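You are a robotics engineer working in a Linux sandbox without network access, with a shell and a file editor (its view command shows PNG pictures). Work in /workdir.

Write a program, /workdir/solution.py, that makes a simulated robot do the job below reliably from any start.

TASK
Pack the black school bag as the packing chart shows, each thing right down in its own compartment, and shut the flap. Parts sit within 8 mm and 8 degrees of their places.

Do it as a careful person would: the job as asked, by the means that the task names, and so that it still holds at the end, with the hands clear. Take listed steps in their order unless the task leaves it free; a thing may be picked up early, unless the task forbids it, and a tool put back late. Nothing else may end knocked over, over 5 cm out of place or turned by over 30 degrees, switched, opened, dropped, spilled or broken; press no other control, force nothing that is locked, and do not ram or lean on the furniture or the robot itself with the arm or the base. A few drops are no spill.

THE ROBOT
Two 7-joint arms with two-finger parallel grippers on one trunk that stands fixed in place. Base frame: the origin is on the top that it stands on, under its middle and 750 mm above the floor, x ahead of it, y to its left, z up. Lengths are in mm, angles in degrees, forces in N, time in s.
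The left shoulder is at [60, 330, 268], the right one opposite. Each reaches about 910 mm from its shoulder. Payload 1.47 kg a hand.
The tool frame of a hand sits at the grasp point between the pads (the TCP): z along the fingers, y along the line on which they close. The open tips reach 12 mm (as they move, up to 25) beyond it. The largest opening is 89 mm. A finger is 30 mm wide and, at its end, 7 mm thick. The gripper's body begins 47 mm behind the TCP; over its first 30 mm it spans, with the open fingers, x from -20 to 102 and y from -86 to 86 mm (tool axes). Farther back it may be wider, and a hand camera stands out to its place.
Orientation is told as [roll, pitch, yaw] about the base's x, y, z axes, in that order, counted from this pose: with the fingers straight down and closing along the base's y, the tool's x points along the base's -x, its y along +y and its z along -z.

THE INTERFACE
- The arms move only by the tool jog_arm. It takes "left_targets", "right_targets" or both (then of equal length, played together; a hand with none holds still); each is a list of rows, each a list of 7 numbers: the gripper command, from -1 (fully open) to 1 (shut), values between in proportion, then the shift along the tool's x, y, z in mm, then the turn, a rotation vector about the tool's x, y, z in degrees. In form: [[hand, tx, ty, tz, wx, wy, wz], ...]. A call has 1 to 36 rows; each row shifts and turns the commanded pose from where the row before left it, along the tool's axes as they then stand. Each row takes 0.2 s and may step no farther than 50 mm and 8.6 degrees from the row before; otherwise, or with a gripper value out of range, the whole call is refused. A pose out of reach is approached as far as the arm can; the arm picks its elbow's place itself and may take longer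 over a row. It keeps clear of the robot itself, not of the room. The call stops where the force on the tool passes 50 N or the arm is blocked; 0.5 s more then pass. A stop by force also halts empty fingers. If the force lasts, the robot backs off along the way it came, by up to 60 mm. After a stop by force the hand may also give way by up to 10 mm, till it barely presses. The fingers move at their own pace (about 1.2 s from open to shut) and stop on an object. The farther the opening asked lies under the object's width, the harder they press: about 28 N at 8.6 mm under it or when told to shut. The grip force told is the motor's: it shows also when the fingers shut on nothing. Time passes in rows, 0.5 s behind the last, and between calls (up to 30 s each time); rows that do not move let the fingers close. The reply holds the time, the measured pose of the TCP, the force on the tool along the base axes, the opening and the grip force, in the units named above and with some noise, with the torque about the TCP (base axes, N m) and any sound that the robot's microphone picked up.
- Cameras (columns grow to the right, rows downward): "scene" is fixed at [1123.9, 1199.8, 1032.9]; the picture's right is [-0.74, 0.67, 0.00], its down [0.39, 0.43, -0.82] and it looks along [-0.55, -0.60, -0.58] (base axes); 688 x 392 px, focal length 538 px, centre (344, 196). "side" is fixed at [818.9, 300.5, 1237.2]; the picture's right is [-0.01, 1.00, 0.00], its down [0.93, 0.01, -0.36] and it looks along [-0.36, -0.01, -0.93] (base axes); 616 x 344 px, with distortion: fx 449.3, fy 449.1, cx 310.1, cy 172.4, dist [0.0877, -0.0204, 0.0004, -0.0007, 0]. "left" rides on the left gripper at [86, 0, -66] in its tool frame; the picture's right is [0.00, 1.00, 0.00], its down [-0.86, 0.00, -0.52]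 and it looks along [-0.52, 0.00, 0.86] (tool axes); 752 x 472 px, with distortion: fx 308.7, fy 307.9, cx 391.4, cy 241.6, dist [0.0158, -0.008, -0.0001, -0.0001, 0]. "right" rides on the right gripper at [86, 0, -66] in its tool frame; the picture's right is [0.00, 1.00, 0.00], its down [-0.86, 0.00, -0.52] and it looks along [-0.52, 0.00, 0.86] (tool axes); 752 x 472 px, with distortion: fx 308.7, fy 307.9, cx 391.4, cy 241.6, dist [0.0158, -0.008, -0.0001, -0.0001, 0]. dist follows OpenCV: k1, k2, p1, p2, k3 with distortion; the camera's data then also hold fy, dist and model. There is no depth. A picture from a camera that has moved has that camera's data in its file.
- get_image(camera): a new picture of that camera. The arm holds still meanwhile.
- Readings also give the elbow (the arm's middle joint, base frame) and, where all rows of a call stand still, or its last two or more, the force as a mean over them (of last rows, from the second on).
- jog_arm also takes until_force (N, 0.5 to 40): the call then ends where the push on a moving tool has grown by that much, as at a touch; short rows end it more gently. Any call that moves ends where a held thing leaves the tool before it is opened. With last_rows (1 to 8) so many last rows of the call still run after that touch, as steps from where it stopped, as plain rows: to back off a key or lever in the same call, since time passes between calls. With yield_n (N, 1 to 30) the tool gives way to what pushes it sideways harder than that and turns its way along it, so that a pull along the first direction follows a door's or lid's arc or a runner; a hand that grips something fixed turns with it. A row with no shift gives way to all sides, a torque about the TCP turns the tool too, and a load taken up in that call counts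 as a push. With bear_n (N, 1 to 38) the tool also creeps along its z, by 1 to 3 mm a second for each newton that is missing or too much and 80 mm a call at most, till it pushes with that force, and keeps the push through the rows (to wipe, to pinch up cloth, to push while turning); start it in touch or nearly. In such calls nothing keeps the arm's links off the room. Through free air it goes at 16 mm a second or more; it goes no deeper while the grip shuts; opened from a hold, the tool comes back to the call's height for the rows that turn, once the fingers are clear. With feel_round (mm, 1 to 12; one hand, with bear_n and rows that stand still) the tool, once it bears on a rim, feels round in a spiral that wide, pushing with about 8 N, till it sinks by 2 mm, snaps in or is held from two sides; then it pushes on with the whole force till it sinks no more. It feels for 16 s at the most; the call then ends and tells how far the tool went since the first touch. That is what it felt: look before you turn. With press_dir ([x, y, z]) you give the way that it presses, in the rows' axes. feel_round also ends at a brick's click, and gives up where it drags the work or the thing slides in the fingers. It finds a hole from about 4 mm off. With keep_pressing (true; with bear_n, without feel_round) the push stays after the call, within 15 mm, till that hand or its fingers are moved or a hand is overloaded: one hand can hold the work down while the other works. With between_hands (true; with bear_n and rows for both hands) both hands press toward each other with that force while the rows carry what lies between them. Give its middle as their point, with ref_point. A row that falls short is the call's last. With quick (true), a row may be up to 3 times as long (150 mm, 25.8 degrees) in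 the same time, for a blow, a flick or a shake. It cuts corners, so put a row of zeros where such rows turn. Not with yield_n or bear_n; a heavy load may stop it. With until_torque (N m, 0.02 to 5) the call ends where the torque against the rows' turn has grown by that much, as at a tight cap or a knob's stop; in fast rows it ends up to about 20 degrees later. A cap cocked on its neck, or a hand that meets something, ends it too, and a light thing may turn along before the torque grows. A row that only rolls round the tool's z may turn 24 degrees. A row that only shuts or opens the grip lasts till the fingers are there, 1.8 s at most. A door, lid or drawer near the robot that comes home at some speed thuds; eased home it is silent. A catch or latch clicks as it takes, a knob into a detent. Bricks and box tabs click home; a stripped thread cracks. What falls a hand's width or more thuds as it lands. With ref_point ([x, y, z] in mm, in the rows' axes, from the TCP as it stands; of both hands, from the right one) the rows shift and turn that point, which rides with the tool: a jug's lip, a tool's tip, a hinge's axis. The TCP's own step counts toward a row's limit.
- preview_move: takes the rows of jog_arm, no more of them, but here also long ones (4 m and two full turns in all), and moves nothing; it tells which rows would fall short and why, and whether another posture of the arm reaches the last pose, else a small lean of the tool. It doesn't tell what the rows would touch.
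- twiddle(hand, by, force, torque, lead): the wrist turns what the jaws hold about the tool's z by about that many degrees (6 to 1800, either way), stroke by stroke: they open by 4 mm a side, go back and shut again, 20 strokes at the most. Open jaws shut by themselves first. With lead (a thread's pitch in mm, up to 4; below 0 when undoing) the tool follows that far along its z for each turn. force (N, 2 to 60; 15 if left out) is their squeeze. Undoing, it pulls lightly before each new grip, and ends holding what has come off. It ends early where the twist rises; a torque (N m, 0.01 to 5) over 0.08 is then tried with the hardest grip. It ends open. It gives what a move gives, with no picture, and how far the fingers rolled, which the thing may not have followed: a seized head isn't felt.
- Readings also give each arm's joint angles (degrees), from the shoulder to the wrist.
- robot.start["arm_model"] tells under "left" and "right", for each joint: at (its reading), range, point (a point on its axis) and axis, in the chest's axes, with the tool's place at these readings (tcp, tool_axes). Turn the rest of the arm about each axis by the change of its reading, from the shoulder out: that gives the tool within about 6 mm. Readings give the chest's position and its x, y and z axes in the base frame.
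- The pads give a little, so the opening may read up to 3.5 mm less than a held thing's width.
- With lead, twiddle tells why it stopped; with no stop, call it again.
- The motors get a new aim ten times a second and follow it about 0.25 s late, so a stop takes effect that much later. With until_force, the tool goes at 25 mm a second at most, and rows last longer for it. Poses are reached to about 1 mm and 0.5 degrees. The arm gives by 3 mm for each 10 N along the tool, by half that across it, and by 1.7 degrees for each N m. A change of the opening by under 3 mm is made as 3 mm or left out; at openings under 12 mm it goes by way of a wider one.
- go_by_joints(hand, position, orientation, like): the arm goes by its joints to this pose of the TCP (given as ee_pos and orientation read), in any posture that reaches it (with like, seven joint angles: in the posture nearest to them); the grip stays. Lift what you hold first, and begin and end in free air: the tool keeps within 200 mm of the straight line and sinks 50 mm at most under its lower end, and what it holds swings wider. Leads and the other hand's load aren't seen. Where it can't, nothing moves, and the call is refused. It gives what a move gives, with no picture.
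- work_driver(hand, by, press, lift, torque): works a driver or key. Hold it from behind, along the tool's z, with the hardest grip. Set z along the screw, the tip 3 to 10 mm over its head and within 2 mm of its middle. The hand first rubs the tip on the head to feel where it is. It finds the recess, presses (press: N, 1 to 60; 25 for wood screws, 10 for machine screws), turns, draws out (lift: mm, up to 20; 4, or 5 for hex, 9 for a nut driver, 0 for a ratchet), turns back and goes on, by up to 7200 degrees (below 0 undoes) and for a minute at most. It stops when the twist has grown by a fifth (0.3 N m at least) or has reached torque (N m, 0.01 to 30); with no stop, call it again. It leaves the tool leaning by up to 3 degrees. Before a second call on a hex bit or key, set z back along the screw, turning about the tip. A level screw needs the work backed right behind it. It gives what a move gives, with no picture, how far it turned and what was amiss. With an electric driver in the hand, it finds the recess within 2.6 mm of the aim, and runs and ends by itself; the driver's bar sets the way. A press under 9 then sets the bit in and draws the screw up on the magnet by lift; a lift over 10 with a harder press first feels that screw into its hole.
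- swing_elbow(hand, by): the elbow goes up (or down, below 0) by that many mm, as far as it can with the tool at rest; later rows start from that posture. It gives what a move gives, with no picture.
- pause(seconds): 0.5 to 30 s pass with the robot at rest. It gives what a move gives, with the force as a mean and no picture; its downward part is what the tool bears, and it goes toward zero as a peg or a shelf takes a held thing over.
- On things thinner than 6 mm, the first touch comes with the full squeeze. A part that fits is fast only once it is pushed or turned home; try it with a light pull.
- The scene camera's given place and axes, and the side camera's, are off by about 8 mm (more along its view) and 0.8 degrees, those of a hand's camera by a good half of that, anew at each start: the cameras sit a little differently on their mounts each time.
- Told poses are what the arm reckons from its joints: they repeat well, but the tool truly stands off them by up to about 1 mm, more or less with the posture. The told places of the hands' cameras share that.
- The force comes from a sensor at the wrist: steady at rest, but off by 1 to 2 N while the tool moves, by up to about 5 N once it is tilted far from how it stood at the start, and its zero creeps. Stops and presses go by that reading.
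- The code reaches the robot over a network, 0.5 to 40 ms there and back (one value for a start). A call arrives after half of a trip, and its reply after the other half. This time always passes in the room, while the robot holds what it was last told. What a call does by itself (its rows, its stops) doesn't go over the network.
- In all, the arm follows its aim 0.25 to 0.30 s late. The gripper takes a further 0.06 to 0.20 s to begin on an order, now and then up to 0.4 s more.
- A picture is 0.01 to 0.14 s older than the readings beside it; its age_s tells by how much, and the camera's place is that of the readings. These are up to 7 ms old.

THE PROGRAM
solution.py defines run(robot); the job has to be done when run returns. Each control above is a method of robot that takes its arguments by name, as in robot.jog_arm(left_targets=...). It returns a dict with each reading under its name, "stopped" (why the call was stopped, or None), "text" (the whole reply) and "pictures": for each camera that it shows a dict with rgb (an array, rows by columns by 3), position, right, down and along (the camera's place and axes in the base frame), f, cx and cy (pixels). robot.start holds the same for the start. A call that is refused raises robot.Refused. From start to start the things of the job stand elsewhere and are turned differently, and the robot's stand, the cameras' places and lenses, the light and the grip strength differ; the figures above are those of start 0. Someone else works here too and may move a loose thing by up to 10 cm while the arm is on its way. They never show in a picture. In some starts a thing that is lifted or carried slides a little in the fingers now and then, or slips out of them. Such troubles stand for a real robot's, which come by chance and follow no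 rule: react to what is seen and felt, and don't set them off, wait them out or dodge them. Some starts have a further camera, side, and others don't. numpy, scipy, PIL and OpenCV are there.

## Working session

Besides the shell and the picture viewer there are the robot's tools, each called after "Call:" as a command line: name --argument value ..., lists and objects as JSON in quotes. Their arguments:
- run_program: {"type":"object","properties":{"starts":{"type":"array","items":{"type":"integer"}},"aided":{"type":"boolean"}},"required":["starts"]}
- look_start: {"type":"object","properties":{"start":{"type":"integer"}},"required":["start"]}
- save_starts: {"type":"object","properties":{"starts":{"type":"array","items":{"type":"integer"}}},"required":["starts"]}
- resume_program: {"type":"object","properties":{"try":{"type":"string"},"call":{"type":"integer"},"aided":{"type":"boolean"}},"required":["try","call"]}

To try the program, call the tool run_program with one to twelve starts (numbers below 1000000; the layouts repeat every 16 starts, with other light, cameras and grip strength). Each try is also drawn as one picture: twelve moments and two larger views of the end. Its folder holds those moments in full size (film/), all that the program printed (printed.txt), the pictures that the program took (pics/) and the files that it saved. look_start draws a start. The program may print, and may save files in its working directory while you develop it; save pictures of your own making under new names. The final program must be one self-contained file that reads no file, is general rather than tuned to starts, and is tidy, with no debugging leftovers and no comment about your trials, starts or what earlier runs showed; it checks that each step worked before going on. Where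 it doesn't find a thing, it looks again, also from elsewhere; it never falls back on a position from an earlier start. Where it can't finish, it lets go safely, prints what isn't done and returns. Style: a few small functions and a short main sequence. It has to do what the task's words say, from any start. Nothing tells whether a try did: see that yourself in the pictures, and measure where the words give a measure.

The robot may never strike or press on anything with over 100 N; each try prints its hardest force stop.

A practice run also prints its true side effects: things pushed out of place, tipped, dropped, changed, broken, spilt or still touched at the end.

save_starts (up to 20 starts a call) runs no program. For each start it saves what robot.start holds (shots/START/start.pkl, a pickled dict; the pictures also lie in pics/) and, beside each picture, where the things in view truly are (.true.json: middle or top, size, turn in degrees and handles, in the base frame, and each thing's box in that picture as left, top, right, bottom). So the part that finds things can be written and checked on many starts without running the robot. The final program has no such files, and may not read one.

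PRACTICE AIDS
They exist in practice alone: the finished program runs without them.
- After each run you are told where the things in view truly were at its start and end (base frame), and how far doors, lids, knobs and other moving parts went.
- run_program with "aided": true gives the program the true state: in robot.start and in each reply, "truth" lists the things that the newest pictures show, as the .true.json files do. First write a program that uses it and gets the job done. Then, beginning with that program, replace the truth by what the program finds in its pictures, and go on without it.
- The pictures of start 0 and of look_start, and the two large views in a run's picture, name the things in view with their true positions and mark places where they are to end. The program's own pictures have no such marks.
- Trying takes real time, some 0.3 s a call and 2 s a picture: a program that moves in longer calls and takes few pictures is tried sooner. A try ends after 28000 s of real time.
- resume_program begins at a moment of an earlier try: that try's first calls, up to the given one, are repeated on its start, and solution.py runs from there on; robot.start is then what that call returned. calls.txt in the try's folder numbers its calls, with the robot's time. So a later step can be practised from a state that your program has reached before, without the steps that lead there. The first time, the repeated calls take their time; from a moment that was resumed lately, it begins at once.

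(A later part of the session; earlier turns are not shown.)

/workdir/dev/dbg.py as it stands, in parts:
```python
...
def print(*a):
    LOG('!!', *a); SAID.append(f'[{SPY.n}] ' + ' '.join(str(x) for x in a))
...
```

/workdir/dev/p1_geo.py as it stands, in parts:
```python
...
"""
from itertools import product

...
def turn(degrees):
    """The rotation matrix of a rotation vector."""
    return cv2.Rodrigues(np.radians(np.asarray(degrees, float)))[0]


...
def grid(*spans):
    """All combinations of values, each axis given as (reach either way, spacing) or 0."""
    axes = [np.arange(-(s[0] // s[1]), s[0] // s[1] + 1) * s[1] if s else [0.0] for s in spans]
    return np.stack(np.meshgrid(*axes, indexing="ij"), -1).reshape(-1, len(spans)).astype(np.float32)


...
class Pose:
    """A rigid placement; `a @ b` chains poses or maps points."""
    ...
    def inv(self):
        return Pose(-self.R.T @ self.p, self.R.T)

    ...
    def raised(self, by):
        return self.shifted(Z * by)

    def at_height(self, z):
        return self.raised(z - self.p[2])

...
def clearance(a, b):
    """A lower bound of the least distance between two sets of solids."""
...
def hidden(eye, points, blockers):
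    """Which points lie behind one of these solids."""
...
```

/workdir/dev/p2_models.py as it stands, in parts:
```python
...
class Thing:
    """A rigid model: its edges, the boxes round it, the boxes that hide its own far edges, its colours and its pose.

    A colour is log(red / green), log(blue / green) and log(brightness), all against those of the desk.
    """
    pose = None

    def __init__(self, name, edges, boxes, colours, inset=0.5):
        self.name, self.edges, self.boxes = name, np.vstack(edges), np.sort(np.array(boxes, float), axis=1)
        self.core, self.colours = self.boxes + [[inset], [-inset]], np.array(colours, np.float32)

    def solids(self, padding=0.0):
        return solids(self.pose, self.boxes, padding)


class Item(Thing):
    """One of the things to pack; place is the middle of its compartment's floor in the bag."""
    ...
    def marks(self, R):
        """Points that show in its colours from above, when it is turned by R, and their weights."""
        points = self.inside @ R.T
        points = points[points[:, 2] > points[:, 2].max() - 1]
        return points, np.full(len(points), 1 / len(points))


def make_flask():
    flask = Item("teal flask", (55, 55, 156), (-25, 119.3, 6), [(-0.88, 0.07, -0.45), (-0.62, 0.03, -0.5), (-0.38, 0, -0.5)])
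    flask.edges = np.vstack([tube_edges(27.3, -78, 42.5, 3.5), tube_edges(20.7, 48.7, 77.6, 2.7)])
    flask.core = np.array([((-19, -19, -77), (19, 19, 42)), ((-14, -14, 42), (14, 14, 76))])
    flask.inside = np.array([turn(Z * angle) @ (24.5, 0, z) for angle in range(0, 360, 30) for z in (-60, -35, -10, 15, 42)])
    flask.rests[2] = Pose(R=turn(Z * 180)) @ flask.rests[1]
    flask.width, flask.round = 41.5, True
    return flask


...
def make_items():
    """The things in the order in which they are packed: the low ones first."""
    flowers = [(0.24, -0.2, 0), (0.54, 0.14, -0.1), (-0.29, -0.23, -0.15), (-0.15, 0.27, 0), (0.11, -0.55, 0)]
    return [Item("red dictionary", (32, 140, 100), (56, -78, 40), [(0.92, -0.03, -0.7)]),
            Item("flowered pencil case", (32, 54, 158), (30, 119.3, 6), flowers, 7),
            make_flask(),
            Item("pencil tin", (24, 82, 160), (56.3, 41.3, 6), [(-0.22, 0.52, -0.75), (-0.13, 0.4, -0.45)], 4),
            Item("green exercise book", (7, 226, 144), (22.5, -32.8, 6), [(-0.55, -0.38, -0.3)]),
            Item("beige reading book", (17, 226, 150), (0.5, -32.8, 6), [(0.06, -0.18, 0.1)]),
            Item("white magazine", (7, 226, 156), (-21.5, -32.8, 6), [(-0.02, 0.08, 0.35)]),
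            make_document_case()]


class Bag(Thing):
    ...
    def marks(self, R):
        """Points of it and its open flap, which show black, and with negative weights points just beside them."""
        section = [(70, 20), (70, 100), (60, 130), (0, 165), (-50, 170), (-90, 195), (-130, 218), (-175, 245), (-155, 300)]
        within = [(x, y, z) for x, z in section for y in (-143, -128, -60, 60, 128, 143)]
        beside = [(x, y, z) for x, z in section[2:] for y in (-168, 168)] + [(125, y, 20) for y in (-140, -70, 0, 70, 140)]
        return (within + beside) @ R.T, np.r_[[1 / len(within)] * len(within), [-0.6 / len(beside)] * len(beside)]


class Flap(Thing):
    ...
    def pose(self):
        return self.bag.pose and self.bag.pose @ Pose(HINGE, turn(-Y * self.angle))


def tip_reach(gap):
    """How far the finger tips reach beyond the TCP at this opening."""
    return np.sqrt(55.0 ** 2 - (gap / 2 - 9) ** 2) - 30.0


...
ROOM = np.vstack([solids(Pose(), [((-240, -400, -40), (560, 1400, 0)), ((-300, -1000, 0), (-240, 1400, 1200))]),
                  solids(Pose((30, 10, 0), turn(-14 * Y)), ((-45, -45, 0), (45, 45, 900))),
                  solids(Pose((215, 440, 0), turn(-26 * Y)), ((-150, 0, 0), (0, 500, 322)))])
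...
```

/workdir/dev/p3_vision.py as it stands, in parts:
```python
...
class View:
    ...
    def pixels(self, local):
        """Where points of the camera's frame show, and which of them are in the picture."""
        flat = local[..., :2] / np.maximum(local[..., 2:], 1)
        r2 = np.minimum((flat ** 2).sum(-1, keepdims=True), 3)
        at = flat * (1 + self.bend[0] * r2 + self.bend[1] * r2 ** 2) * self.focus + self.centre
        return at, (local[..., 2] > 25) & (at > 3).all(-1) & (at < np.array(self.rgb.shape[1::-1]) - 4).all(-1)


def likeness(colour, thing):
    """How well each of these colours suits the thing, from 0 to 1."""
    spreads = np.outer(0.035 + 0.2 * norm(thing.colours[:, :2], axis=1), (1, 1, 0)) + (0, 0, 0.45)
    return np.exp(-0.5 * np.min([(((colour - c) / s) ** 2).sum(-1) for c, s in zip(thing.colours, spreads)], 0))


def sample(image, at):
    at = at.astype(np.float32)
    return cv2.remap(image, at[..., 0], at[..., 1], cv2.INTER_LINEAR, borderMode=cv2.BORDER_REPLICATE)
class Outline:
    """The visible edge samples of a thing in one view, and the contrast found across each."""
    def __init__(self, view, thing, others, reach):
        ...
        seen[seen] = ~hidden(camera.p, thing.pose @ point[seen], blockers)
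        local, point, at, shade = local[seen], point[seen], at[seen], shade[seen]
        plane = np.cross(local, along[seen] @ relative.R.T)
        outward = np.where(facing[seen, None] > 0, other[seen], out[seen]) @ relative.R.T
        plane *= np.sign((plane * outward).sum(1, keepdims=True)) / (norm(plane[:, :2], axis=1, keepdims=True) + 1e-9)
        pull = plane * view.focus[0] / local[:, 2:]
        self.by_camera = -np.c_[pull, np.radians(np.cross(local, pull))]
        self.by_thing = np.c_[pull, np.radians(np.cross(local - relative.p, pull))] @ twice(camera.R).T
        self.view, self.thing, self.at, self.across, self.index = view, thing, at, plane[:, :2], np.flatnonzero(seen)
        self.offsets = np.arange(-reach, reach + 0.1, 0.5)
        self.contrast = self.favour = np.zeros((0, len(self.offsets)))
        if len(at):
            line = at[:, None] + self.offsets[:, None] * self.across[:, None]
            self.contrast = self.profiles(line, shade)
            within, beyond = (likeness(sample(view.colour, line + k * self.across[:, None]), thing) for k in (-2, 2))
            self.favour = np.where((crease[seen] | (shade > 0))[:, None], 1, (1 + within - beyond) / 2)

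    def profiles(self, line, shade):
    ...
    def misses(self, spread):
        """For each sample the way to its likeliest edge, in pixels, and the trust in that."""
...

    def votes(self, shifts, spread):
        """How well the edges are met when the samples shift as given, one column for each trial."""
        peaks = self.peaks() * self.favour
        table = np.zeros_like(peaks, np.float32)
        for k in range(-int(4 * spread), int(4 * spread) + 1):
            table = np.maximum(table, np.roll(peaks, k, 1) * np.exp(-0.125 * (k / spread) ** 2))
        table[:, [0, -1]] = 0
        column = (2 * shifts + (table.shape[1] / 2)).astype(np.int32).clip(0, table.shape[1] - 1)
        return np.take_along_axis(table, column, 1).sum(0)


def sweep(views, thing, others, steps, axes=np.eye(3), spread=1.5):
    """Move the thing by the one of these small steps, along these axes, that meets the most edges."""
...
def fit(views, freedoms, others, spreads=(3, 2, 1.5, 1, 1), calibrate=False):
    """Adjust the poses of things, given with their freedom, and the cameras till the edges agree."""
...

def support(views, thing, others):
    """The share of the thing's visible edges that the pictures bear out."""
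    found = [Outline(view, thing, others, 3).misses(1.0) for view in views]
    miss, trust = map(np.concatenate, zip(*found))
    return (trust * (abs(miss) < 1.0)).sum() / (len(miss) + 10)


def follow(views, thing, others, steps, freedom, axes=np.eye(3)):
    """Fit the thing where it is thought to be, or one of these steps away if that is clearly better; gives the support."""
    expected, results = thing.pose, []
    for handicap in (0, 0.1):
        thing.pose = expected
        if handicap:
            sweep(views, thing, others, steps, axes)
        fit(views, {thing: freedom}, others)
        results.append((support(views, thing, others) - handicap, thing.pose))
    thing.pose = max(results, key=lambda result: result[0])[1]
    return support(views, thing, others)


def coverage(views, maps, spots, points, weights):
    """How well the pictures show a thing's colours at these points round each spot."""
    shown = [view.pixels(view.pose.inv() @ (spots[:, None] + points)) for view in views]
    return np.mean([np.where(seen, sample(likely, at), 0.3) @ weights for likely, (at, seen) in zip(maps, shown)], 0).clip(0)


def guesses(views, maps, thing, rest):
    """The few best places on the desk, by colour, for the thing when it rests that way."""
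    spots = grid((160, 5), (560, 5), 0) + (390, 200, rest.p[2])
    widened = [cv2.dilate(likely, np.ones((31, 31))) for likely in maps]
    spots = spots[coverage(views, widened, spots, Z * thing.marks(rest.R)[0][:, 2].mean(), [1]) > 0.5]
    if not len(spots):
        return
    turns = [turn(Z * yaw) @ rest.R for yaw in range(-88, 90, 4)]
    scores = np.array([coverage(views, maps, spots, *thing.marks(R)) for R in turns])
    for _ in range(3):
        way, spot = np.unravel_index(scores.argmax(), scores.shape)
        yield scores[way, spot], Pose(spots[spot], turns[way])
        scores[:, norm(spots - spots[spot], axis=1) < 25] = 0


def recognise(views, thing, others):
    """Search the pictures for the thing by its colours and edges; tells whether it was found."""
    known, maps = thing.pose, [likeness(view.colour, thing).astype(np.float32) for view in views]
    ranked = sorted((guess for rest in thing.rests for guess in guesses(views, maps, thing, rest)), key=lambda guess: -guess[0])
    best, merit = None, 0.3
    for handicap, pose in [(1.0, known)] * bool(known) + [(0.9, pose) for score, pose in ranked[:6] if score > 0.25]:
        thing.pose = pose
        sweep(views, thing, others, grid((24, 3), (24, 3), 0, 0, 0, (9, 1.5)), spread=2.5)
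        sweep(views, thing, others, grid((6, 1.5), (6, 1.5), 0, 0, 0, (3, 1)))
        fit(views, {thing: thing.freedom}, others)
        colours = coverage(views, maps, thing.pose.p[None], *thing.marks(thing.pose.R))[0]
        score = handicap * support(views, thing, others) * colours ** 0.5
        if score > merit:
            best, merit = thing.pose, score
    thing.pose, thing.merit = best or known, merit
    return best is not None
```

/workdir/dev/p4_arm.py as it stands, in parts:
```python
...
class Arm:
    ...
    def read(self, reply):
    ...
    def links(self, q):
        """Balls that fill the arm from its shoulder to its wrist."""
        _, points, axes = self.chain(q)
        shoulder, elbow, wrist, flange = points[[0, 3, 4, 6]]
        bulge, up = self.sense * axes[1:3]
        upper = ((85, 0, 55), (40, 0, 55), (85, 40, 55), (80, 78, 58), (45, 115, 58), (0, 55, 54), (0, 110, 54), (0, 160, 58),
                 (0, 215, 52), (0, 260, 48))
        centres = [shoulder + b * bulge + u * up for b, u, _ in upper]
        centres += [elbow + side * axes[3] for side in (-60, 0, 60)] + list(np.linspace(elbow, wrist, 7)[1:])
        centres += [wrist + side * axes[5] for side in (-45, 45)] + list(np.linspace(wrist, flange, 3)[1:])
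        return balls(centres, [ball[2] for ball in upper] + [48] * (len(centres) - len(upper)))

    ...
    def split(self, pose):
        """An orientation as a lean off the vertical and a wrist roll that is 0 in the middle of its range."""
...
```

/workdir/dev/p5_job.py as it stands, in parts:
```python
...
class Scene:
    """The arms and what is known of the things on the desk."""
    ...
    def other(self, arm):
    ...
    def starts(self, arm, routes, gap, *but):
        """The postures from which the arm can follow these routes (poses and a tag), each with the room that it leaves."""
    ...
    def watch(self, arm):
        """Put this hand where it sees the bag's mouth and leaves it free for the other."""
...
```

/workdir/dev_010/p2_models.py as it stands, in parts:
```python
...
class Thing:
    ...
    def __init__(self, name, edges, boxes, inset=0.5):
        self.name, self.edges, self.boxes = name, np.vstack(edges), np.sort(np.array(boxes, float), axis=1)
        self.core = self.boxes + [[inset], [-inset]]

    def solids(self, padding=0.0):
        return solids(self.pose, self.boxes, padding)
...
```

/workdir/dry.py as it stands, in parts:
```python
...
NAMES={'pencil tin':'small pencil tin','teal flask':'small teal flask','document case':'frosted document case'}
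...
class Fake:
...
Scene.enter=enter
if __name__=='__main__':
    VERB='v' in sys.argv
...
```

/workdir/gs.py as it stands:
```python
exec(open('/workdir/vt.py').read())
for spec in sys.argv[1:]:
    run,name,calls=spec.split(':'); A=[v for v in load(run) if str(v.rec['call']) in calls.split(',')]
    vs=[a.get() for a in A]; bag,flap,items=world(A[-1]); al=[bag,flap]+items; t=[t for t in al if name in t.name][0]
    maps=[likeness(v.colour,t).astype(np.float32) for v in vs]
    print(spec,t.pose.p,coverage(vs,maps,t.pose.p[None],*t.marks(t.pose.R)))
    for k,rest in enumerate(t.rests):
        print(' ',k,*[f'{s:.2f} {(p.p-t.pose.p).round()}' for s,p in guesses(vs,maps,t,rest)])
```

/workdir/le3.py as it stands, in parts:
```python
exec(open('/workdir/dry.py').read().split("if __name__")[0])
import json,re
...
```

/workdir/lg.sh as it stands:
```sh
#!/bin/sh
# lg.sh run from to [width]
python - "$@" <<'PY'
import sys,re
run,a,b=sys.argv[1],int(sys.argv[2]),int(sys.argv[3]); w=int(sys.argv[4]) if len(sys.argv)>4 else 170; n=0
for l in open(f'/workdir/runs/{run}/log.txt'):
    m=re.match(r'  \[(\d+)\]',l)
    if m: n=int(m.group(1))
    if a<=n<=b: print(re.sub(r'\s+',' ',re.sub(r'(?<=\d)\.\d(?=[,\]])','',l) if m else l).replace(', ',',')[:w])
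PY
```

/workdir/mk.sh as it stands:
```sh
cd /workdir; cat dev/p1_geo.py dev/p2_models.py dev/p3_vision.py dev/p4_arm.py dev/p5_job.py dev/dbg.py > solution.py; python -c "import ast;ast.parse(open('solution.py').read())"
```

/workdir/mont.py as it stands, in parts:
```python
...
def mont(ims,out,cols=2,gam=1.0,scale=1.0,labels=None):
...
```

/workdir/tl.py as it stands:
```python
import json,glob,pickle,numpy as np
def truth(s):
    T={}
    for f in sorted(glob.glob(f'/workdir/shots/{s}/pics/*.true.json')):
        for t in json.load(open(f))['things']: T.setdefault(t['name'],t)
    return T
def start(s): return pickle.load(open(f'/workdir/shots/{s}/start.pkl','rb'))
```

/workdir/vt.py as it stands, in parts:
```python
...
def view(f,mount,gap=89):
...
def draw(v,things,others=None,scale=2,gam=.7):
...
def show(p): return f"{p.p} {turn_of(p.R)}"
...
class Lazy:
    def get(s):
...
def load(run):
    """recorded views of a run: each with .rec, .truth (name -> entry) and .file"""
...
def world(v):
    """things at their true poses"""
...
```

```bash
cd /workdir && python le5.py | tr -s ' ' | paste - - - 
```

```text
4 [-10. 0. -10.] - exp -3 0 0	4 [-19. 14. -1.] TOUCH exp -7 2 2	4 [-19. -0. -1.] TOUCH exp -4 0 0
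4 [-31. 0. -14.] TOUCH exp -7 0 0	4 [-31. 0. -14.] TOUCH exp -7 0 0	4 [-22. 0. -10.] - exp 3 0 0
4 [-31. 14. -1.] - exp -5 0 0	4 [-31. 0. -1.] TOUCH exp -4 0 0	4 [35. 44. 1.] - exp 7 2 7
4 [35. 51. 1.] TOUCH exp -11 2 7	4 [-39. -25. -1.] TOUCH exp -2 0 0	4 [-40. -45. 0.] TOUCH exp -1 0 0
4 [-39. -60. 0.] TOUCH exp -1 0 0	5 [-14. 0. -6.] TOUCH exp 5 0 0	5 [-14. 0. -6.] - exp 5 0 0
5 [-26. 0. -19.] TOUCH exp -5 0 0	5 [-26. 0. -19.] - exp -5 0 0	5 [10. 41. 1.] - exp 2 1 6
5 [10. 38. 1.] - exp 7 1 6	5 [-32. 14. -0.] TOUCH exp -5 0 0	5 [-31. 0. -1.] - exp -5 0 0
5 [35. 52. -0.] TOUCH exp -4 1 7	5 [-38. -25. -1.] TOUCH exp -3 0 0	5 [-40. -45. -0.] TOUCH exp -2 0 0
5 [-39. -60. -0.] TOUCH exp -1 0 0	1 [ -9. 31. -41.] TOUCH 5N -3 2 3	1 [-11. 36. -38.] TOUCH 37N -10 2 3
3 [ 2. 48. -31.] TOUCH 21N 4 2 3	3 [ -2. 48. -32.] TOUCH 22N -1 2 3	4 [ 15. 35. -17.] TOUCH 21N -2 2 4
4 [ 14. 36. -16.] TOUCH 36N -5 2 4	0 [-34. -20. -1.] TOUCH 012:5 10N -4 0 0	0 [-34. -21. -1.] - 012:9 -4 0 0
0 [-34. -21. 0.] TOUCH 012:13 6N -4 0 0	1 [-16. -33. 0.] - 012:34 7 0 0	1 [ -8. 16. -46.] TOUCH 012:72 24N 16 2 2
1 [-8. 24. 1.] - 012:77 6 2 3	1 [-8. 25. 1.] - 012:78 5 2 3	1 [-4. 28. 2.] - 012:80 5 2 3
0 [-24. -25. 0.] - 014:22 7 0 0	3 [-32. -27. 0.] - 014:36 8 0 0	3 [-32. -22. 0.] - 014:39 8 0 0
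3 [-32. -16. 0.] - 014:41 8 0 0	3 [-32. -23. 0.] - 014:43 8 0 0	3 [-28. 31. -22.] - 014:70 5 2 3
8 [-26. -14. 0.] - 014:20 4 0 0	8 [-23. 34. -23.] TOUCH 014:56 26N 2 1 3	8 [-23. 16. -26.] TOUCH 014:58 25N 8 0 0
9 [-13. 20. -3.] - 014:11 8 2 3	9 [-19. -34. 0.] - 014:34 7 0 0	9 [ 1. 33. -45.] - 014:70 5 2 3
9 [-14. 20. -2.] - 014:141 7 2 3		
```

```bash
cd /workdir && python - <<'EOF'
p='dev/p4_arm.py'; s=open(p).read()
s=s.replace('(80, 78, 58)','(80, 78, 62)')
open(p,'w').write(s)
EOF
cat > su.py <<'EOF'
# room for the grasp and the set-down of the lying case, by lean
exec(open('/workdir/dry.py').read().split("if __name__")[0]); VERB=False
for n in map(int,sys.argv[1:]):
    R=Fake(n); s=Scene(R); arm=s.left
    for t in [s.bag]+s.items: t.pose=R.T[NAMES.get(t.name,t.name)]
    s.watch(s.right); item=s.items[1]; s.items[0].pose=None; s.items[2].pose=None
    lying=item.pose; up=np.round(lying.R[2]); across=np.cross(up,Z); width=54; out=[]
    for lean in np.radians((40,30,22,15,5,0)):
        fingers = -np.sin(lean) * Z - np.cos(lean) * up
        tips = Pose(Z * (item.size[2] / 2 - 26) - up * 3, np.array([np.cross(across, fingers), across, fingers]).T)
        grip = tips @ Pose(-Z * tip_reach(width))
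        a=max([x[0] for x in s.starts(arm,[([lying.raised(h)@grip for h in (130,0,290)],0)],74,item)],default=-1)
        def ways():
          for shift, yaw in product((45, 0, -45), (-90, -45, 90, 135, -135, 45, 180, 0)):
            standing = Pose(lying @ (Z * shift), turn(Z * yaw) @ np.array([up, -across, Z])).at_height(5 + item.size[2] / 2)
            hand = standing @ grip
            yield [hand.raised(200), hand, hand @ Pose(-Z * 60), (hand @ Pose(-Z * 60)).at_height(330)], (shift,yaw)
        b=max([(round(x[0]),x[3]) for x in s.starts(arm,ways(),72,item)],default=-1)
        out.append(f'{np.degrees(lean):.0f}:{a:.0f}/{b}'.replace(' ',''))
    print(n,s.bag.pose.p[:2],round(s.bag.pose.yaw),lying.p[:2],*out,flush=True)
EOF
(OMP_NUM_THREADS=1 python su.py 0 1 3 4 5 6 7 8 > /tmp/a.txt & OMP_NUM_THREADS=1 python su.py 9 10 11 12 13 14 15 > /tmp/b.txt; wait); cat /tmp/a.txt /tmp/b.txt
```

```text
0 [340. 228.] -1 [416. 509.] 40:-1/(60,(45,135)) 30:-1/(60,(45,-45)) 22:29/(60,(45,-45)) 15:60/(35,(0,-45)) 5:60/-1 0:60/-1
1 [329. 214.] -2 [441. 503.] 40:-1/(60,(45,135)) 30:-1/(60,(45,-45)) 22:22/(50,(-45,135)) 15:41/(21,(-45,135)) 5:60/-1 0:60/-1
3 [349. 210.] -5 [417. 525.] 40:-1/(60,(45,135)) 30:22/(60,(45,-45)) 22:39/(60,(45,-45)) 15:56/(60,(45,-45)) 5:60/(8,(45,-45)) 0:60/-1
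4 [306. 202.] -12 [440. 509.] 40:-1/(60,(45,135)) 30:-1/(57,(0,135)) 22:-1/(43,(-45,135)) 15:-1/(14,(0,135)) 5:60/-1 0:60/-1
5 [338. 192.] 12 [439. 495.] 40:-1/(60,(45,135)) 30:-1/(60,(45,135)) 22:30/(44,(-45,135)) 15:41/(27,(-45,135)) 5:60/-1 0:60/-1
6 [329. 211.] -1 [422. 519.] 40:-1/(60,(45,135)) 30:-1/(60,(45,-45)) 22:26/(60,(45,-45)) 15:60/(16,(45,-45)) 5:60/-1 0:60/-1
7 [336. 214.] -1 [436. 504.] 40:-1/(60,(45,135)) 30:-1/(60,(45,-45)) 22:31/(54,(0,-45)) 15:50/(38,(-45,135)) 5:60/-1 0:60/-1
8 [341. 187.] 1 [437. 506.] 40:-1/(60,(45,135)) 30:21/(60,(45,135)) 22:39/(60,(45,-45)) 15:49/(36,(0,135)) 5:60/(6,(-45,135)) 0:60/-1
9 [332. 223.] -6 [430. 513.] 40:-1/(60,(45,135)) 30:-1/(60,(45,-45)) 22:11/(45,(-45,135)) 15:31/(8,(-45,135)) 5:60/-1 0:60/-1
10 [345. 197.] -7 [438. 499.] 40:3/(60,(45,135)) 30:21/(60,(45,135)) 22:39/(60,(45,-45)) 15:49/(38,(0,-45)) 5:60/(7,(-45,135)) 0:60/-1
11 [323. 205.] -5 [434. 493.] 40:-1/(60,(45,135)) 30:-1/(60,(45,-45)) 22:11/(43,(-45,135)) 15:31/(24,(-45,135)) 5:60/-1 0:60/-1
12 [351. 198.] 13 [439. 520.] 40:-1/(60,(45,135)) 30:6/(60,(45,-45)) 22:36/(58,(0,135)) 15:47/(41,(-45,135)) 5:60/-1 0:60/-1
13 [357. 215.] 0 [431. 496.] 40:20/(60,(45,135)) 30:37/(60,(45,135)) 22:45/(60,(45,-45)) 15:55/(49,(45,-45)) 5:60/(3,(0,135)) 0:60/-1
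14 [359. 199.] 13 [427. 512.] 40:-1/(60,(45,135)) 30:17/(60,(45,135)) 22:35/(55,(0,-45)) 15:44/(26,(-45,135)) 5:60/-1 0:60/-1
15 [353. 216.] -8 [440. 509.] 40:-1/(60,(45,135)) 30:23/(60,(45,135)) 22:41/(60,(45,-45)) 15:52/(41,(45,-45)) 5:60/(2,(-45,135)) 0:60/-1
```

```bash
cd /workdir && ./lg.sh 014_start0 294 305 150; grep -h 'follow take' runs/014_*/log.txt runs/012_start1/log.txt | sed -E 's/follow take (.*) ([0-9.]+) \[.*\] \[.*\] \[.*\] err.*/\1 \2/' | awk '{k=$1" "$2; a[k]=a[k]" "$NF} END{for(k in a) print k, a[k]}'
```

```text
 [294] 467.1 go_b R [419,-119,352] [0,-2,179] F[-0,-0,-0] gap 88.8 q[29,-10,0,107,1,85,30] 
 [296] 470.0 go_b R [379,-96,354] [0,12,90] F[-0,-0,-0] gap 88.8 q[41,-9,0,105,-9,92,132] 
recognise flowered pencil case True 0.34 [ 420. -192. 20.3] [-0.9 90. 1. ] ['295:0.50','297:0.32'] err [ 4. -701. 0.3] yaw -179.0 tilt 90 
 [298] 479.1 go_b R [487,-190,164] [-0,39,1] F[-0,-0,-0] gap 88.8 q[-12,38,35,84,-6,102,-156] 
 [299] 480.3 jog_ R [487,-190,164] [-0,39,1] F[-0,-0,-0] gap 73.7 q[-12,38,35,84,-6,102,-156] 
follow take flowered pencil case 0.5 [ 418. -193. 20.3] [-0.7 90. 0.8] ['300:0.50'] err [ 2. -702. 0.3] yaw -179.0 tilt 90 
 [301] 481.6 jog_ R [485,-191,78] [-0,40,0] F[-0,-0,-0] gap 73.7 q[-11,44,33,89,-9,92,-156] 
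follow take flowered pencil case 0.53 [ 416.7 -191.8 19.4] [-0.8 90. 1. ] ['302:0.53'] err [ 0.7 -700.8 -0.6] yaw -179.0 tilt 90 
 [303] 482.7 jog_ R [485,-191,77] [0,40,0] F[-0,-0,1] gap 73.7 q[-12,44,33,89,-9,92,-156] ['stopped in row 2 (right hand): the force on the tool chang
 [304] 484.9 jog_ R [484,-191,330] [-0,39,0] F[-0,-0,-0] gap 73.7 q[-9,36,37,59,-3,128,-152] 
!! pack: the flowered pencil case is not where it was seen 
 [305] 486.0 jog_ R [484,-191,330] [-0,39,0] F[-0,-0,-0] gap 88.8 q[-9,36,37,59,-3,128,-152] 
white magazine  0.89 0.84 0.89 0.79 0.88 0.84 0.89 0.8 0.87 0.76
red dictionary  0.82 0.84 0.84 0.85 0.8 0.83 0.82 0.84 0.79 0.83
teal flask  0.73 0.6 0.73 0.51 0.72 0.58 0.65 0.48 0.52 0.48
flowered pencil  0.5 0.53 0.43 0.44 0.51 0.47 0.58 0.63 0.69 0.76 0.64 0.71 0.32 0.65 0.65 0.55 0.72 0.78 0.75 0.82 0.67 0.73
pencil tin  0.77 0.8 0.83 0.78 0.76 0.72 0.7 0.7 0.72 0.7
beige reading  0.82 0.78 0.8 0.79 0.68 0.77 0.78 0.81 0.82 0.79
green exercise  0.79 0.87 0.88 0.83 0.86 0.86 0.88 0.88 0.88 0.87
document case  0.83 0.84 0.84 0.82 0.65 0.72 0.82 0.8 0.6 0.73
```

```bash
cd /workdir && python - <<'EOF'
p='dev/p2_models.py'; s=open(p).read()
s=s.replace('''    A colour is log(red / green), log(blue / green) and log(brightness), all against those of the desk.
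    """
    pose = None
''','''    A colour is log(red / green), log(blue / green) and log(brightness), all against those of the desk.
    Its telling colours are those that it is searched by; they cover about its share of it.
    """
    pose, share = None, 1.0
''')
s=s.replace('''        self.core, self.colours = self.boxes + [[inset], [-inset]], np.array(colours, np.float32)
''','''        self.core = self.boxes + [[inset], [-inset]]
        self.colours = self.telling = np.array(colours, np.float32)
''')
s=s.replace('np.full(len(points), 1 / len(points))','np.full(len(points), 1 / len(points) / self.share)')
s=s.replace('''    flask.width, flask.round = 41.5, True
    return flask
''','''    flask.boxes = np.array([((-27.5, -16, -78), (27.5, 16, 46)), ((-16, -27.5, -78), (16, 27.5, 46)), ((-19, -19, 46), (19, 19, 78))])
    flask.width, flask.round, flask.share = 41.5, True, 0.6
    return flask


def make_pencil_case():
    flowers = [(0.52, 0.12, 0.1), (-0.26, -0.2, 0.1), (-0.13, 0.27, 0.15), (-0.18, 0.06, 0.15)]
    case = Item("flowered pencil case", (32, 54, 158), (30, 119.3, 6), flowers + [(0.23, -0.18, 0.15), (0.12, -0.53, 0.15)], 7)
    case.telling, case.share = case.colours[:len(flowers)], 0.45
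    return case
''')
s=s.replace('''    flowers = [(0.24, -0.2, 0), (0.54, 0.14, -0.1), (-0.29, -0.23, -0.15), (-0.15, 0.27, 0), (0.11, -0.55, 0)]
''','')
s=s.replace('''            Item("flowered pencil case", (32, 54, 158), (30, 119.3, 6), flowers, 7),
            make_flask(),
''','''            make_pencil_case(),
            make_flask(),
''')
open(p,'w').write(s)
p='dev/p3_vision.py'; s=open(p).read()
s=s.replace('''def likeness(colour, thing):
    """How well each of these colours suits the thing, from 0 to 1."""
    spreads = np.outer(0.035 + 0.2 * norm(thing.colours[:, :2], axis=1), (1, 1, 0)) + (0, 0, 0.45)
    return np.exp(-0.5 * np.min([(((colour - c) / s) ** 2).sum(-1) for c, s in zip(thing.colours, spreads)], 0))
''','''def likeness(colour, palette):
    """How well each of these colours suits one of the palette, from 0 to 1."""
    spreads = np.outer(0.035 + 0.2 * norm(palette[:, :2], axis=1), (1, 1, 0)) + (0, 0, 0.45)
    return np.exp(-0.5 * np.min([(((colour - c) / s) ** 2).sum(-1) for c, s in zip(palette, spreads)], 0))
''')
s=s.replace('self.across[:, None]), thing) for k','self.across[:, None]), thing.colours) for k')
a=s.index('def coverage'); s=s[:a]+'''def coverage(views, maps, spots, points, weights):
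    """How well the pictures show a thing's colours at these points round each spot."""
    shown = [view.pixels(view.pose.inv() @ (spots[:, None] + points)) for view in views]
    return np.mean([np.where(seen, sample(likely, at), 0.2) @ weights for likely, (at, seen) in zip(maps, shown)], 0).clip(0)


def guesses(views, maps, thing, rest):
    """The best places on the desk, by colour, for the thing when it rests that way."""
    spots = grid((160, 5), (560, 5), 0) + (390, 200, rest.p[2])
    widened = [cv2.dilate(likely, np.ones((31, 31))) for likely in maps]
    spots = spots[coverage(views, widened, spots, Z * thing.marks(rest.R)[0][:, 2].mean(), [1]) > 0.5]
    if not len(spots):
        return
    turns = [turn(Z * yaw) @ rest.R for yaw in range(-88, 90, 4)]
    scores = np.array([coverage(views, maps, spots, *thing.marks(R)) for R in turns])
    while scores.max() > 0.35:
        way, spot = np.unravel_index(scores.argmax(), scores.shape)
        yield Pose(spots[spot], turns[way])
        scores[:, norm(spots - spots[spot], axis=1) < 25] = 0


def recognise(views, thing, others):
    """Search the pictures for the thing by its colours and edges, where no other is; tells whether it was found."""
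    known, maps = thing.pose, [likeness(view.colour, thing.telling).astype(np.float32) for view in views]
    taken = np.vstack([ROOM] + [other.solids() for other in others if other.pose and other is not thing])

    def overlap(pose):
        return -clearance(solids(pose, thing.boxes), taken)
    candidates = [(1.0, known)] * bool(known)
    for rest, count in zip(thing.rests, (3, 2, 2)):
        candidates += [(0.9, pose) for pose in islice((pose for pose in guesses(views, maps, thing, rest) if overlap(pose) < 12), count)]
    best, merit = None, 0.3
    for handicap, thing.pose in candidates:
        sweep(views, thing, others, grid((24, 3), (24, 3), 0, 0, 0, (9, 1.5)), spread=2.5)
        sweep(views, thing, others, grid((6, 1.5), (6, 1.5), 0, 0, 0, (3, 1)))
        fit(views, {thing: thing.freedom}, others)
        colours = coverage(views, maps, thing.pose.p[None], *thing.marks(thing.pose.R))[0]
        score = handicap * support(views, thing, others) * min(1, colours) ** 0.5
        if score > merit and overlap(thing.pose) < 4:
            best, merit = thing.pose, score
    thing.pose, thing.merit = best or known, merit
    return best is not None
'''
open(p,'w').write(s)
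p='dev/p1_geo.py'; s=open(p).read()
s=s.replace('from itertools import product','from itertools import islice, product')
open(p,'w').write(s)
EOF
sed -i 's/likeness(v.colour,t)/likeness(v.colour,t.telling)/' ev7.py gs.py
sed -i 's/for a,b in (P\[:2\] if sys.argv\[1\]==.first. else P):/for a,b in (P[:2] if sys.argv[1]=="first" else P[:3]+P[3::2]):/' ev7.py
(OMP_NUM_THREADS=1 python ev7.py all 014_start0 014_start9 > /tmp/a.txt &  OMP_NUM_THREADS=1 python ev7.py all 014_start8 014_start3 > /tmp/b.txt; wait); cat /tmp/a.txt /tmp/b.txt | sed 's/ | /|/g; s/ 0\./ ./g; s/start//'
```

```text
0|21|reddic .74|pencas FALSE .36 e13 (s0.50 c0.61)|teafla .66|5s
0|27|pentin .55|exeboo .73|reaboo .82|whimag .81|doccas .69|9s
0|33|reddic .81|pencas FALSE .43 e15 (s0.58 c0.61)|teafla .58|4s
0|62|pencas .34|teafla .68|4s
0|73|pentin .56|exeboo .79|reaboo .74|whimag .78|doccas .70|8s
0|84|pencas .36|teafla .65|4s
0|96|pencas FALSE .36 e7 (s0.33 c0.51)|teafla .54|7s
0|108|pencas FALSE .42 e15 (s0.43 c0.68)|teafla .60|6s
0|167|exeboo .82|reaboo .75|whimag .80|doccas .71|7s
0|225|whimag .80|doccas .65|6s
0|283|0s
0|295|0s
0|319|0s
9|21|reddic .78|pencas .48|teafla .60|6s
9|27|pentin .61|exeboo .75|reaboo .81|whimag .70|doccas .57|13s
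9|33|reddic .81|pencas .51|teafla .61|5s
9|62|pencas .42|teafla .58|3s
9|114|teafla .54|2s
9|173|exeboo .78|reaboo .69|whimag .70|doccas .67|9s
9|231|whimag .81|doccas .59|7s
8|21|reddic .82|pencas .40|teafla .66|7s
8|27|pentin .59|exeboo .74|reaboo .71|whimag .75|doccas .69|10s
8|33|reddic .81|pencas FALSE .44 e15 (s0.59 c0.64)|teafla .59|5s
8|38|reddic .81|pencas .48|teafla .59|4s
8|48|reddic .79|pencas .37|teafla .57|4s
8|99|reddic .76|teafla .54|3s
8|158|exeboo .78|reaboo .69|whimag .81|doccas .63|8s
8|225|whimag .80|doccas .65|5s
8|284|reddic .81|1s
3|21|reddic .82|pencas .42|teafla .70|5s
3|27|pentin .60|exeboo .78|reaboo .80|whimag .76|doccas .66|9s
3|33|reddic .82|pencas .48|teafla .54|5s
3|62|pencas FALSE .38 e13 (s0.58 c0.62)|teafla .63|3s
3|113|teafla .55|2s
3|172|exeboo .76|reaboo .68|whimag .68|doccas .66|8s
3|230|whimag .79|doccas .58|6s
3|265|1s
3|276|doccas FALSE .34 e13 (s0.71 c0.43)|2s
```

```bash
cd /workdir && cat > sv2.py <<'EOF'
# draw recognised and true poses
exec(open('/workdir/vt.py').read())
ims=[]; crop=int(sys.argv[1])
for spec in sys.argv[2:]:
    run,name,calls=spec.split(':'); A=[v for v in load(run) if str(v.rec['call']) in calls.split(',')]
    vs=[a.get() for a in A]; bag,flap,items=world(A[-1]); al=[bag,flap]+items; t=[t for t in al if name in t.name][0]; P=t.pose
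    for k in (0,1):
        t.pose=P
        for v in vs: v.slack=np.zeros(6)
        if k: t.pose=None; recognise(vs,t,al)
        else: fit(vs,{t:t.freedom},al)
        print(spec,show(t.pose),support(vs,t,al))
        for v in vs:
            im=draw(v,[t],al); c=(2*v.pixels(v.pose.inv()@t.pose.p)[0]).astype(int); x,y=np.clip(c-crop,0,np.array(im.shape[1::-1])-2*crop)
            ims.append(im[y:y+2*crop,x:x+2*crop])
mont(ims,'/tmp/m.png',min(4,len(ims)))
EOF
python sv2.py 190 014_start0:flower:33,35 014_start8:flower:33,35
```

```text
014_start0:flower:33,35 [415.17 507.8   19.84] [-69.31  69.21  69.36] 0.5848385847906483
014_start0:flower:33,35 [409.57 501.35  31.65] [-89.99  -0.21   0.17] 0.5274740567534593
014_start8:flower:33,35 [436.92 504.69  18.8 ] [-67.51  70.48  67.54] 0.5925724471400384
014_start8:flower:33,35 [431.8  498.65  31.38] [-89.98   1.99  -1.83] 0.5554043492257627
```

View /tmp/m.png

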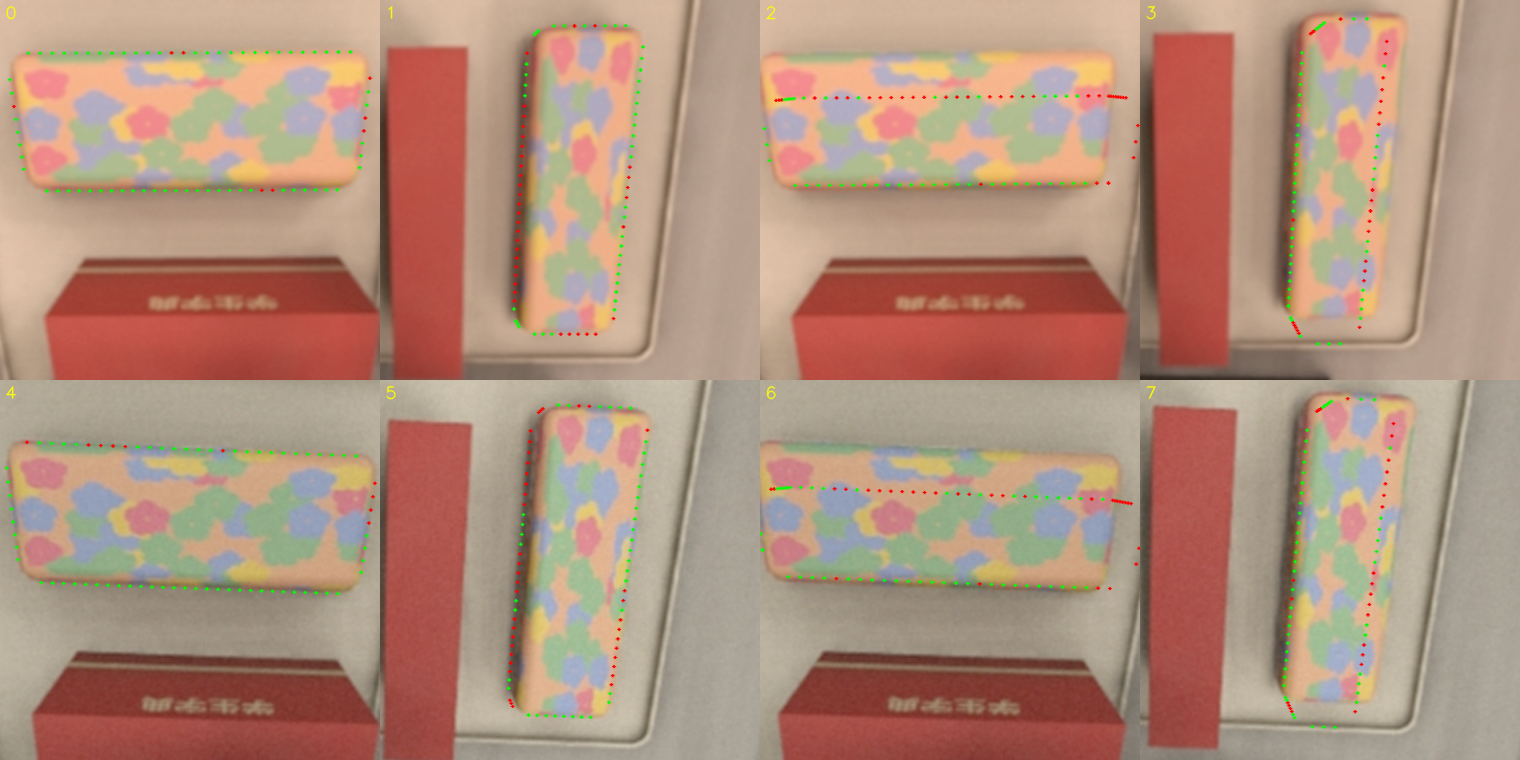

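```bash
cd /workdir && python - <<'EOF'
p='dev/p2_models.py'; s=open(p).read()
s=s.replace('''    case.telling, case.share = case.colours[:len(flowers)], 0.45
''','''    case.telling, case.share = case.colours[:len(flowers)], 0.4
    case.inside = grid((12, 6), (21, 7), (72, 8))
''')
open(p,'w').write(s)
p='dev/p3_vision.py'; s=open(p).read()
s=s.replace('''        self.contrast = self.favour = np.zeros((0, len(self.offsets)))
''','''        self.contrast = self.favour = self.spill = np.zeros((0, len(self.offsets)))
''')
s=s.replace('''            self.favour = np.where((crease[seen] | (shade > 0))[:, None], 1, (1 + within - beyond) / 2)
''','''            inner = (crease[seen] | (shade > 0))[:, None]
            self.favour, self.spill = np.where(inner, 1, (1 + within - beyond) / 2), beyond * ~inner
''')
s=s.replace('''    """The share of the thing's visible edges that the pictures bear out."""
    found = [Outline(view, thing, others, 3).misses(1.0) for view in views]
    miss, trust = map(np.concatenate, zip(*found))
    return (trust * (abs(miss) < 1.0)).sum() / (len(miss) + 10)
''','''    """The share of the thing's visible edges that the pictures bear out, with none of its colours beyond them."""
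    outlines = [Outline(view, thing, others, 3) for view in views]
    miss, trust, spill = map(np.concatenate, zip(*[(*outline.misses(1.0), outline.spill[:, -1]) for outline in outlines]))
    return (trust * (abs(miss) < 1.0) * (1 - spill)).sum() / (len(miss) + 10)
''')
s=s.replace('''    for rest, count in zip(thing.rests, (3, 2, 2)):
        candidates += [(0.9, pose) for pose in islice((pose for pose in guesses(views, maps, thing, rest) if overlap(pose) < 12), count)]
''','''    for rest, handicap, count in zip(thing.rests, (0.9, 0.9, 0.7), (3, 2, 1)):
        free = (pose for pose in guesses(views, maps, thing, rest) if overlap(pose) < 12)
        candidates += [(handicap, pose) for pose in islice(free, count)]
''')
open(p,'w').write(s)
EOF
(OMP_NUM_THREADS=1 python ev7.py all 014_start0 014_start9 > /tmp/a.txt &  OMP_NUM_THREADS=1 python ev7.py all 014_start8 014_start3 > /tmp/b.txt; wait); cat /tmp/a.txt /tmp/b.txt | sed -E 's/ \| /|/g; s/ 0\./ ./g; s/start//; s/\|[0-9]+s$//; s/reddic/d/; s/pencas/F/; s/teafla/k/; s/pentin/t/; s/exeboo/g/; s/reaboo/b/; s/whimag/w/; s/doccas/c/' | paste -d' ' - - 
```

```text
0|21|d .74|F .36|k .53 0|27|t .55|g .73|b .78|w .75|c .46
0|33|d .81|F .50|k .44 0|62|F .39|k .52
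0|73|t .63|g .79|b .74|w .67|c .48 0|84|F .42|k .57
0|96|F FALSE .41 e7 (s0.33 c0.75)|k .47 0|108|F .34|k .48
0|167|g .82|b .74|w .71|c .49 0|225|w .73|c .49
0|283 0|295
0|319 9|21|d .78|F .45|k .41
9|27|t .61|g .75|b .78|w .64|c .40 9|33|d .81|F .62|k .47
9|62|F .50|k .52 9|114|k .40
9|173|g .78|b .66|w .62|c .45 9|231|w .73|c .43
8|21|d .82|F .51|k .55 8|27|t .59|g .74|b .68|w .67|c .47
8|33|d .81|F .52|k .49 8|38|d .81|F .59|k .45
8|48|d .79|F .48|k .48 8|99|d .76|k .45
8|158|g .78|b .67|w .73|c .43 8|225|w .74|c .49
8|284|d .81 3|21|d .82|F .49|k .58
3|27|t .60|g .78|b .77|w .70|c .47 3|33|d .82|F .58|k .43
3|62|F .43|k .56 3|113|k .47
3|172|g .76|b .66|w .61|c .47 3|230|w .73|c .43
3|265 3|276
```

```bash
cd /workdir && python - <<'EOF'
p='dev/p3_vision.py'; s=open(p).read()
s=s.replace('self.contrast = self.favour = self.spill =','self.contrast = self.favour =')
s=s.replace('''            inner = (crease[seen] | (shade > 0))[:, None]
            self.favour, self.spill = np.where(inner, 1, (1 + within - beyond) / 2), beyond * ~inner
''','''            self.favour = np.where(self.inner[:, None], 1, (1 + within - beyond) / 2)
''')
s=s.replace('''        self.view, self.thing, self.at, self.across, self.index = view, thing, at, plane[:, :2], np.flatnonzero(seen)
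''','''        self.view, self.thing, self.at, self.across, self.index = view, thing, at, plane[:, :2], np.flatnonzero(seen)
        self.local, self.inner = local, crease[seen] | (shade > 0)
''')
s=s.replace('''    def votes(self''','''    def borne_out(self):
        """How many samples meet an edge, with none of the thing's colours past it where the model has ended."""
        if not len(self.at):
            return 0.0
        view, (miss, trust) = self.view, self.misses(1.0)
        past = self.local + np.pad(self.across, ((0, 0), (0, 1))) * 5 * self.local[:, 2:] / view.focus[0]
        ended = ~self.inner & ~hidden(view.pose.p, view.pose @ (3 * past), self.thing.solids())
        spill = ended * likeness(sample(view.colour, view.pixels(past)[0][None])[0], self.thing.colours)
        return (trust * (abs(miss) < 1.0) * (1 - spill)).sum()

    def votes(self''')
a=s.index('def support'); b=s.index('def follow')
s=s[:a]+'''def support(views, thing, others):
    """The share of the thing's visible edges that the pictures bear out."""
    outlines = [Outline(view, thing, others, 3) for view in views]
    return sum(outline.borne_out() for outline in outlines) / (sum(len(outline.at) for outline in outlines) + 10)


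'''+s[b:]
open(p,'w').write(s)
EOF
cat > ev7.sh <<'EOF'
m=$1; shift; n=$(( ($#+1)/2 )); A=$(echo $@ | cut -d' ' -f1-$n); B=$(echo $@ | cut -d' ' -f$((n+1))-)
(OMP_NUM_THREADS=1 python ev7.py $m $A > /tmp/a.txt &  OMP_NUM_THREADS=1 python ev7.py $m $B > /tmp/b.txt; wait); cat /tmp/a.txt /tmp/b.txt | sed -E 's/ \| /|/g; s/ 0\./ ./g; s/start//; s/\|[0-9]+s$//; s/reddic/d/; s/pencas/F/; s/teafla/k/; s/pentin/t/; s/exeboo/g/; s/reaboo/b/; s/whimag/w/; s/doccas/c/' | paste -d' ' - - - -
EOF
sh ev7.sh all 014_start0 014_start9 014_start8 014_start3
```

```text
0|21|d .74|F .36|k .66 0|27|t .55|g .73|b .78|w .75|c .64 0|33|d .81|F .50|k .55 0|62|F .39|k .68
0|73|t .63|g .79|b .74|w .67|c .68 0|84|F .42|k .67 0|96|F FALSE .41 e7 (s0.33 c0.75)|k .54 0|108|F .34|k .59
0|167|g .82|b .74|w .71|c .70 0|225|w .73|c .64 0|283 0|295
0|319 9|21|d .78|F .48|k .60 9|27|t .61|g .75|b .78|w .64|c .56 9|33|d .81|F .62|k .57
9|62|F .50|k .60 9|114|k .54 9|173|g .78|b .66|w .62|c .65 9|231|w .73|c .58
8|21|d .82|F .51|k .67 8|27|t .59|g .74|b .68|w .67|c .67 8|33|d .81|F .52|k .59 8|38|d .81|F .59|k .56
8|48|d .79|F .48|k .56 8|99|d .76|k .54 8|158|g .78|b .67|w .73|c .61 8|225|w .74|c .64
8|284|d .81 3|21|d .82|F .49|k .70 3|27|t .60|g .78|b .77|w .70|c .63 3|33|d .82|F .58|k .54
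3|62|F .43|k .63 3|113|k .55 3|172|g .76|b .66|w .61|c .65 3|230|w .73|c .57
3|265 3|276|c FALSE .33 e13 (s0.69 c0.43)  
```

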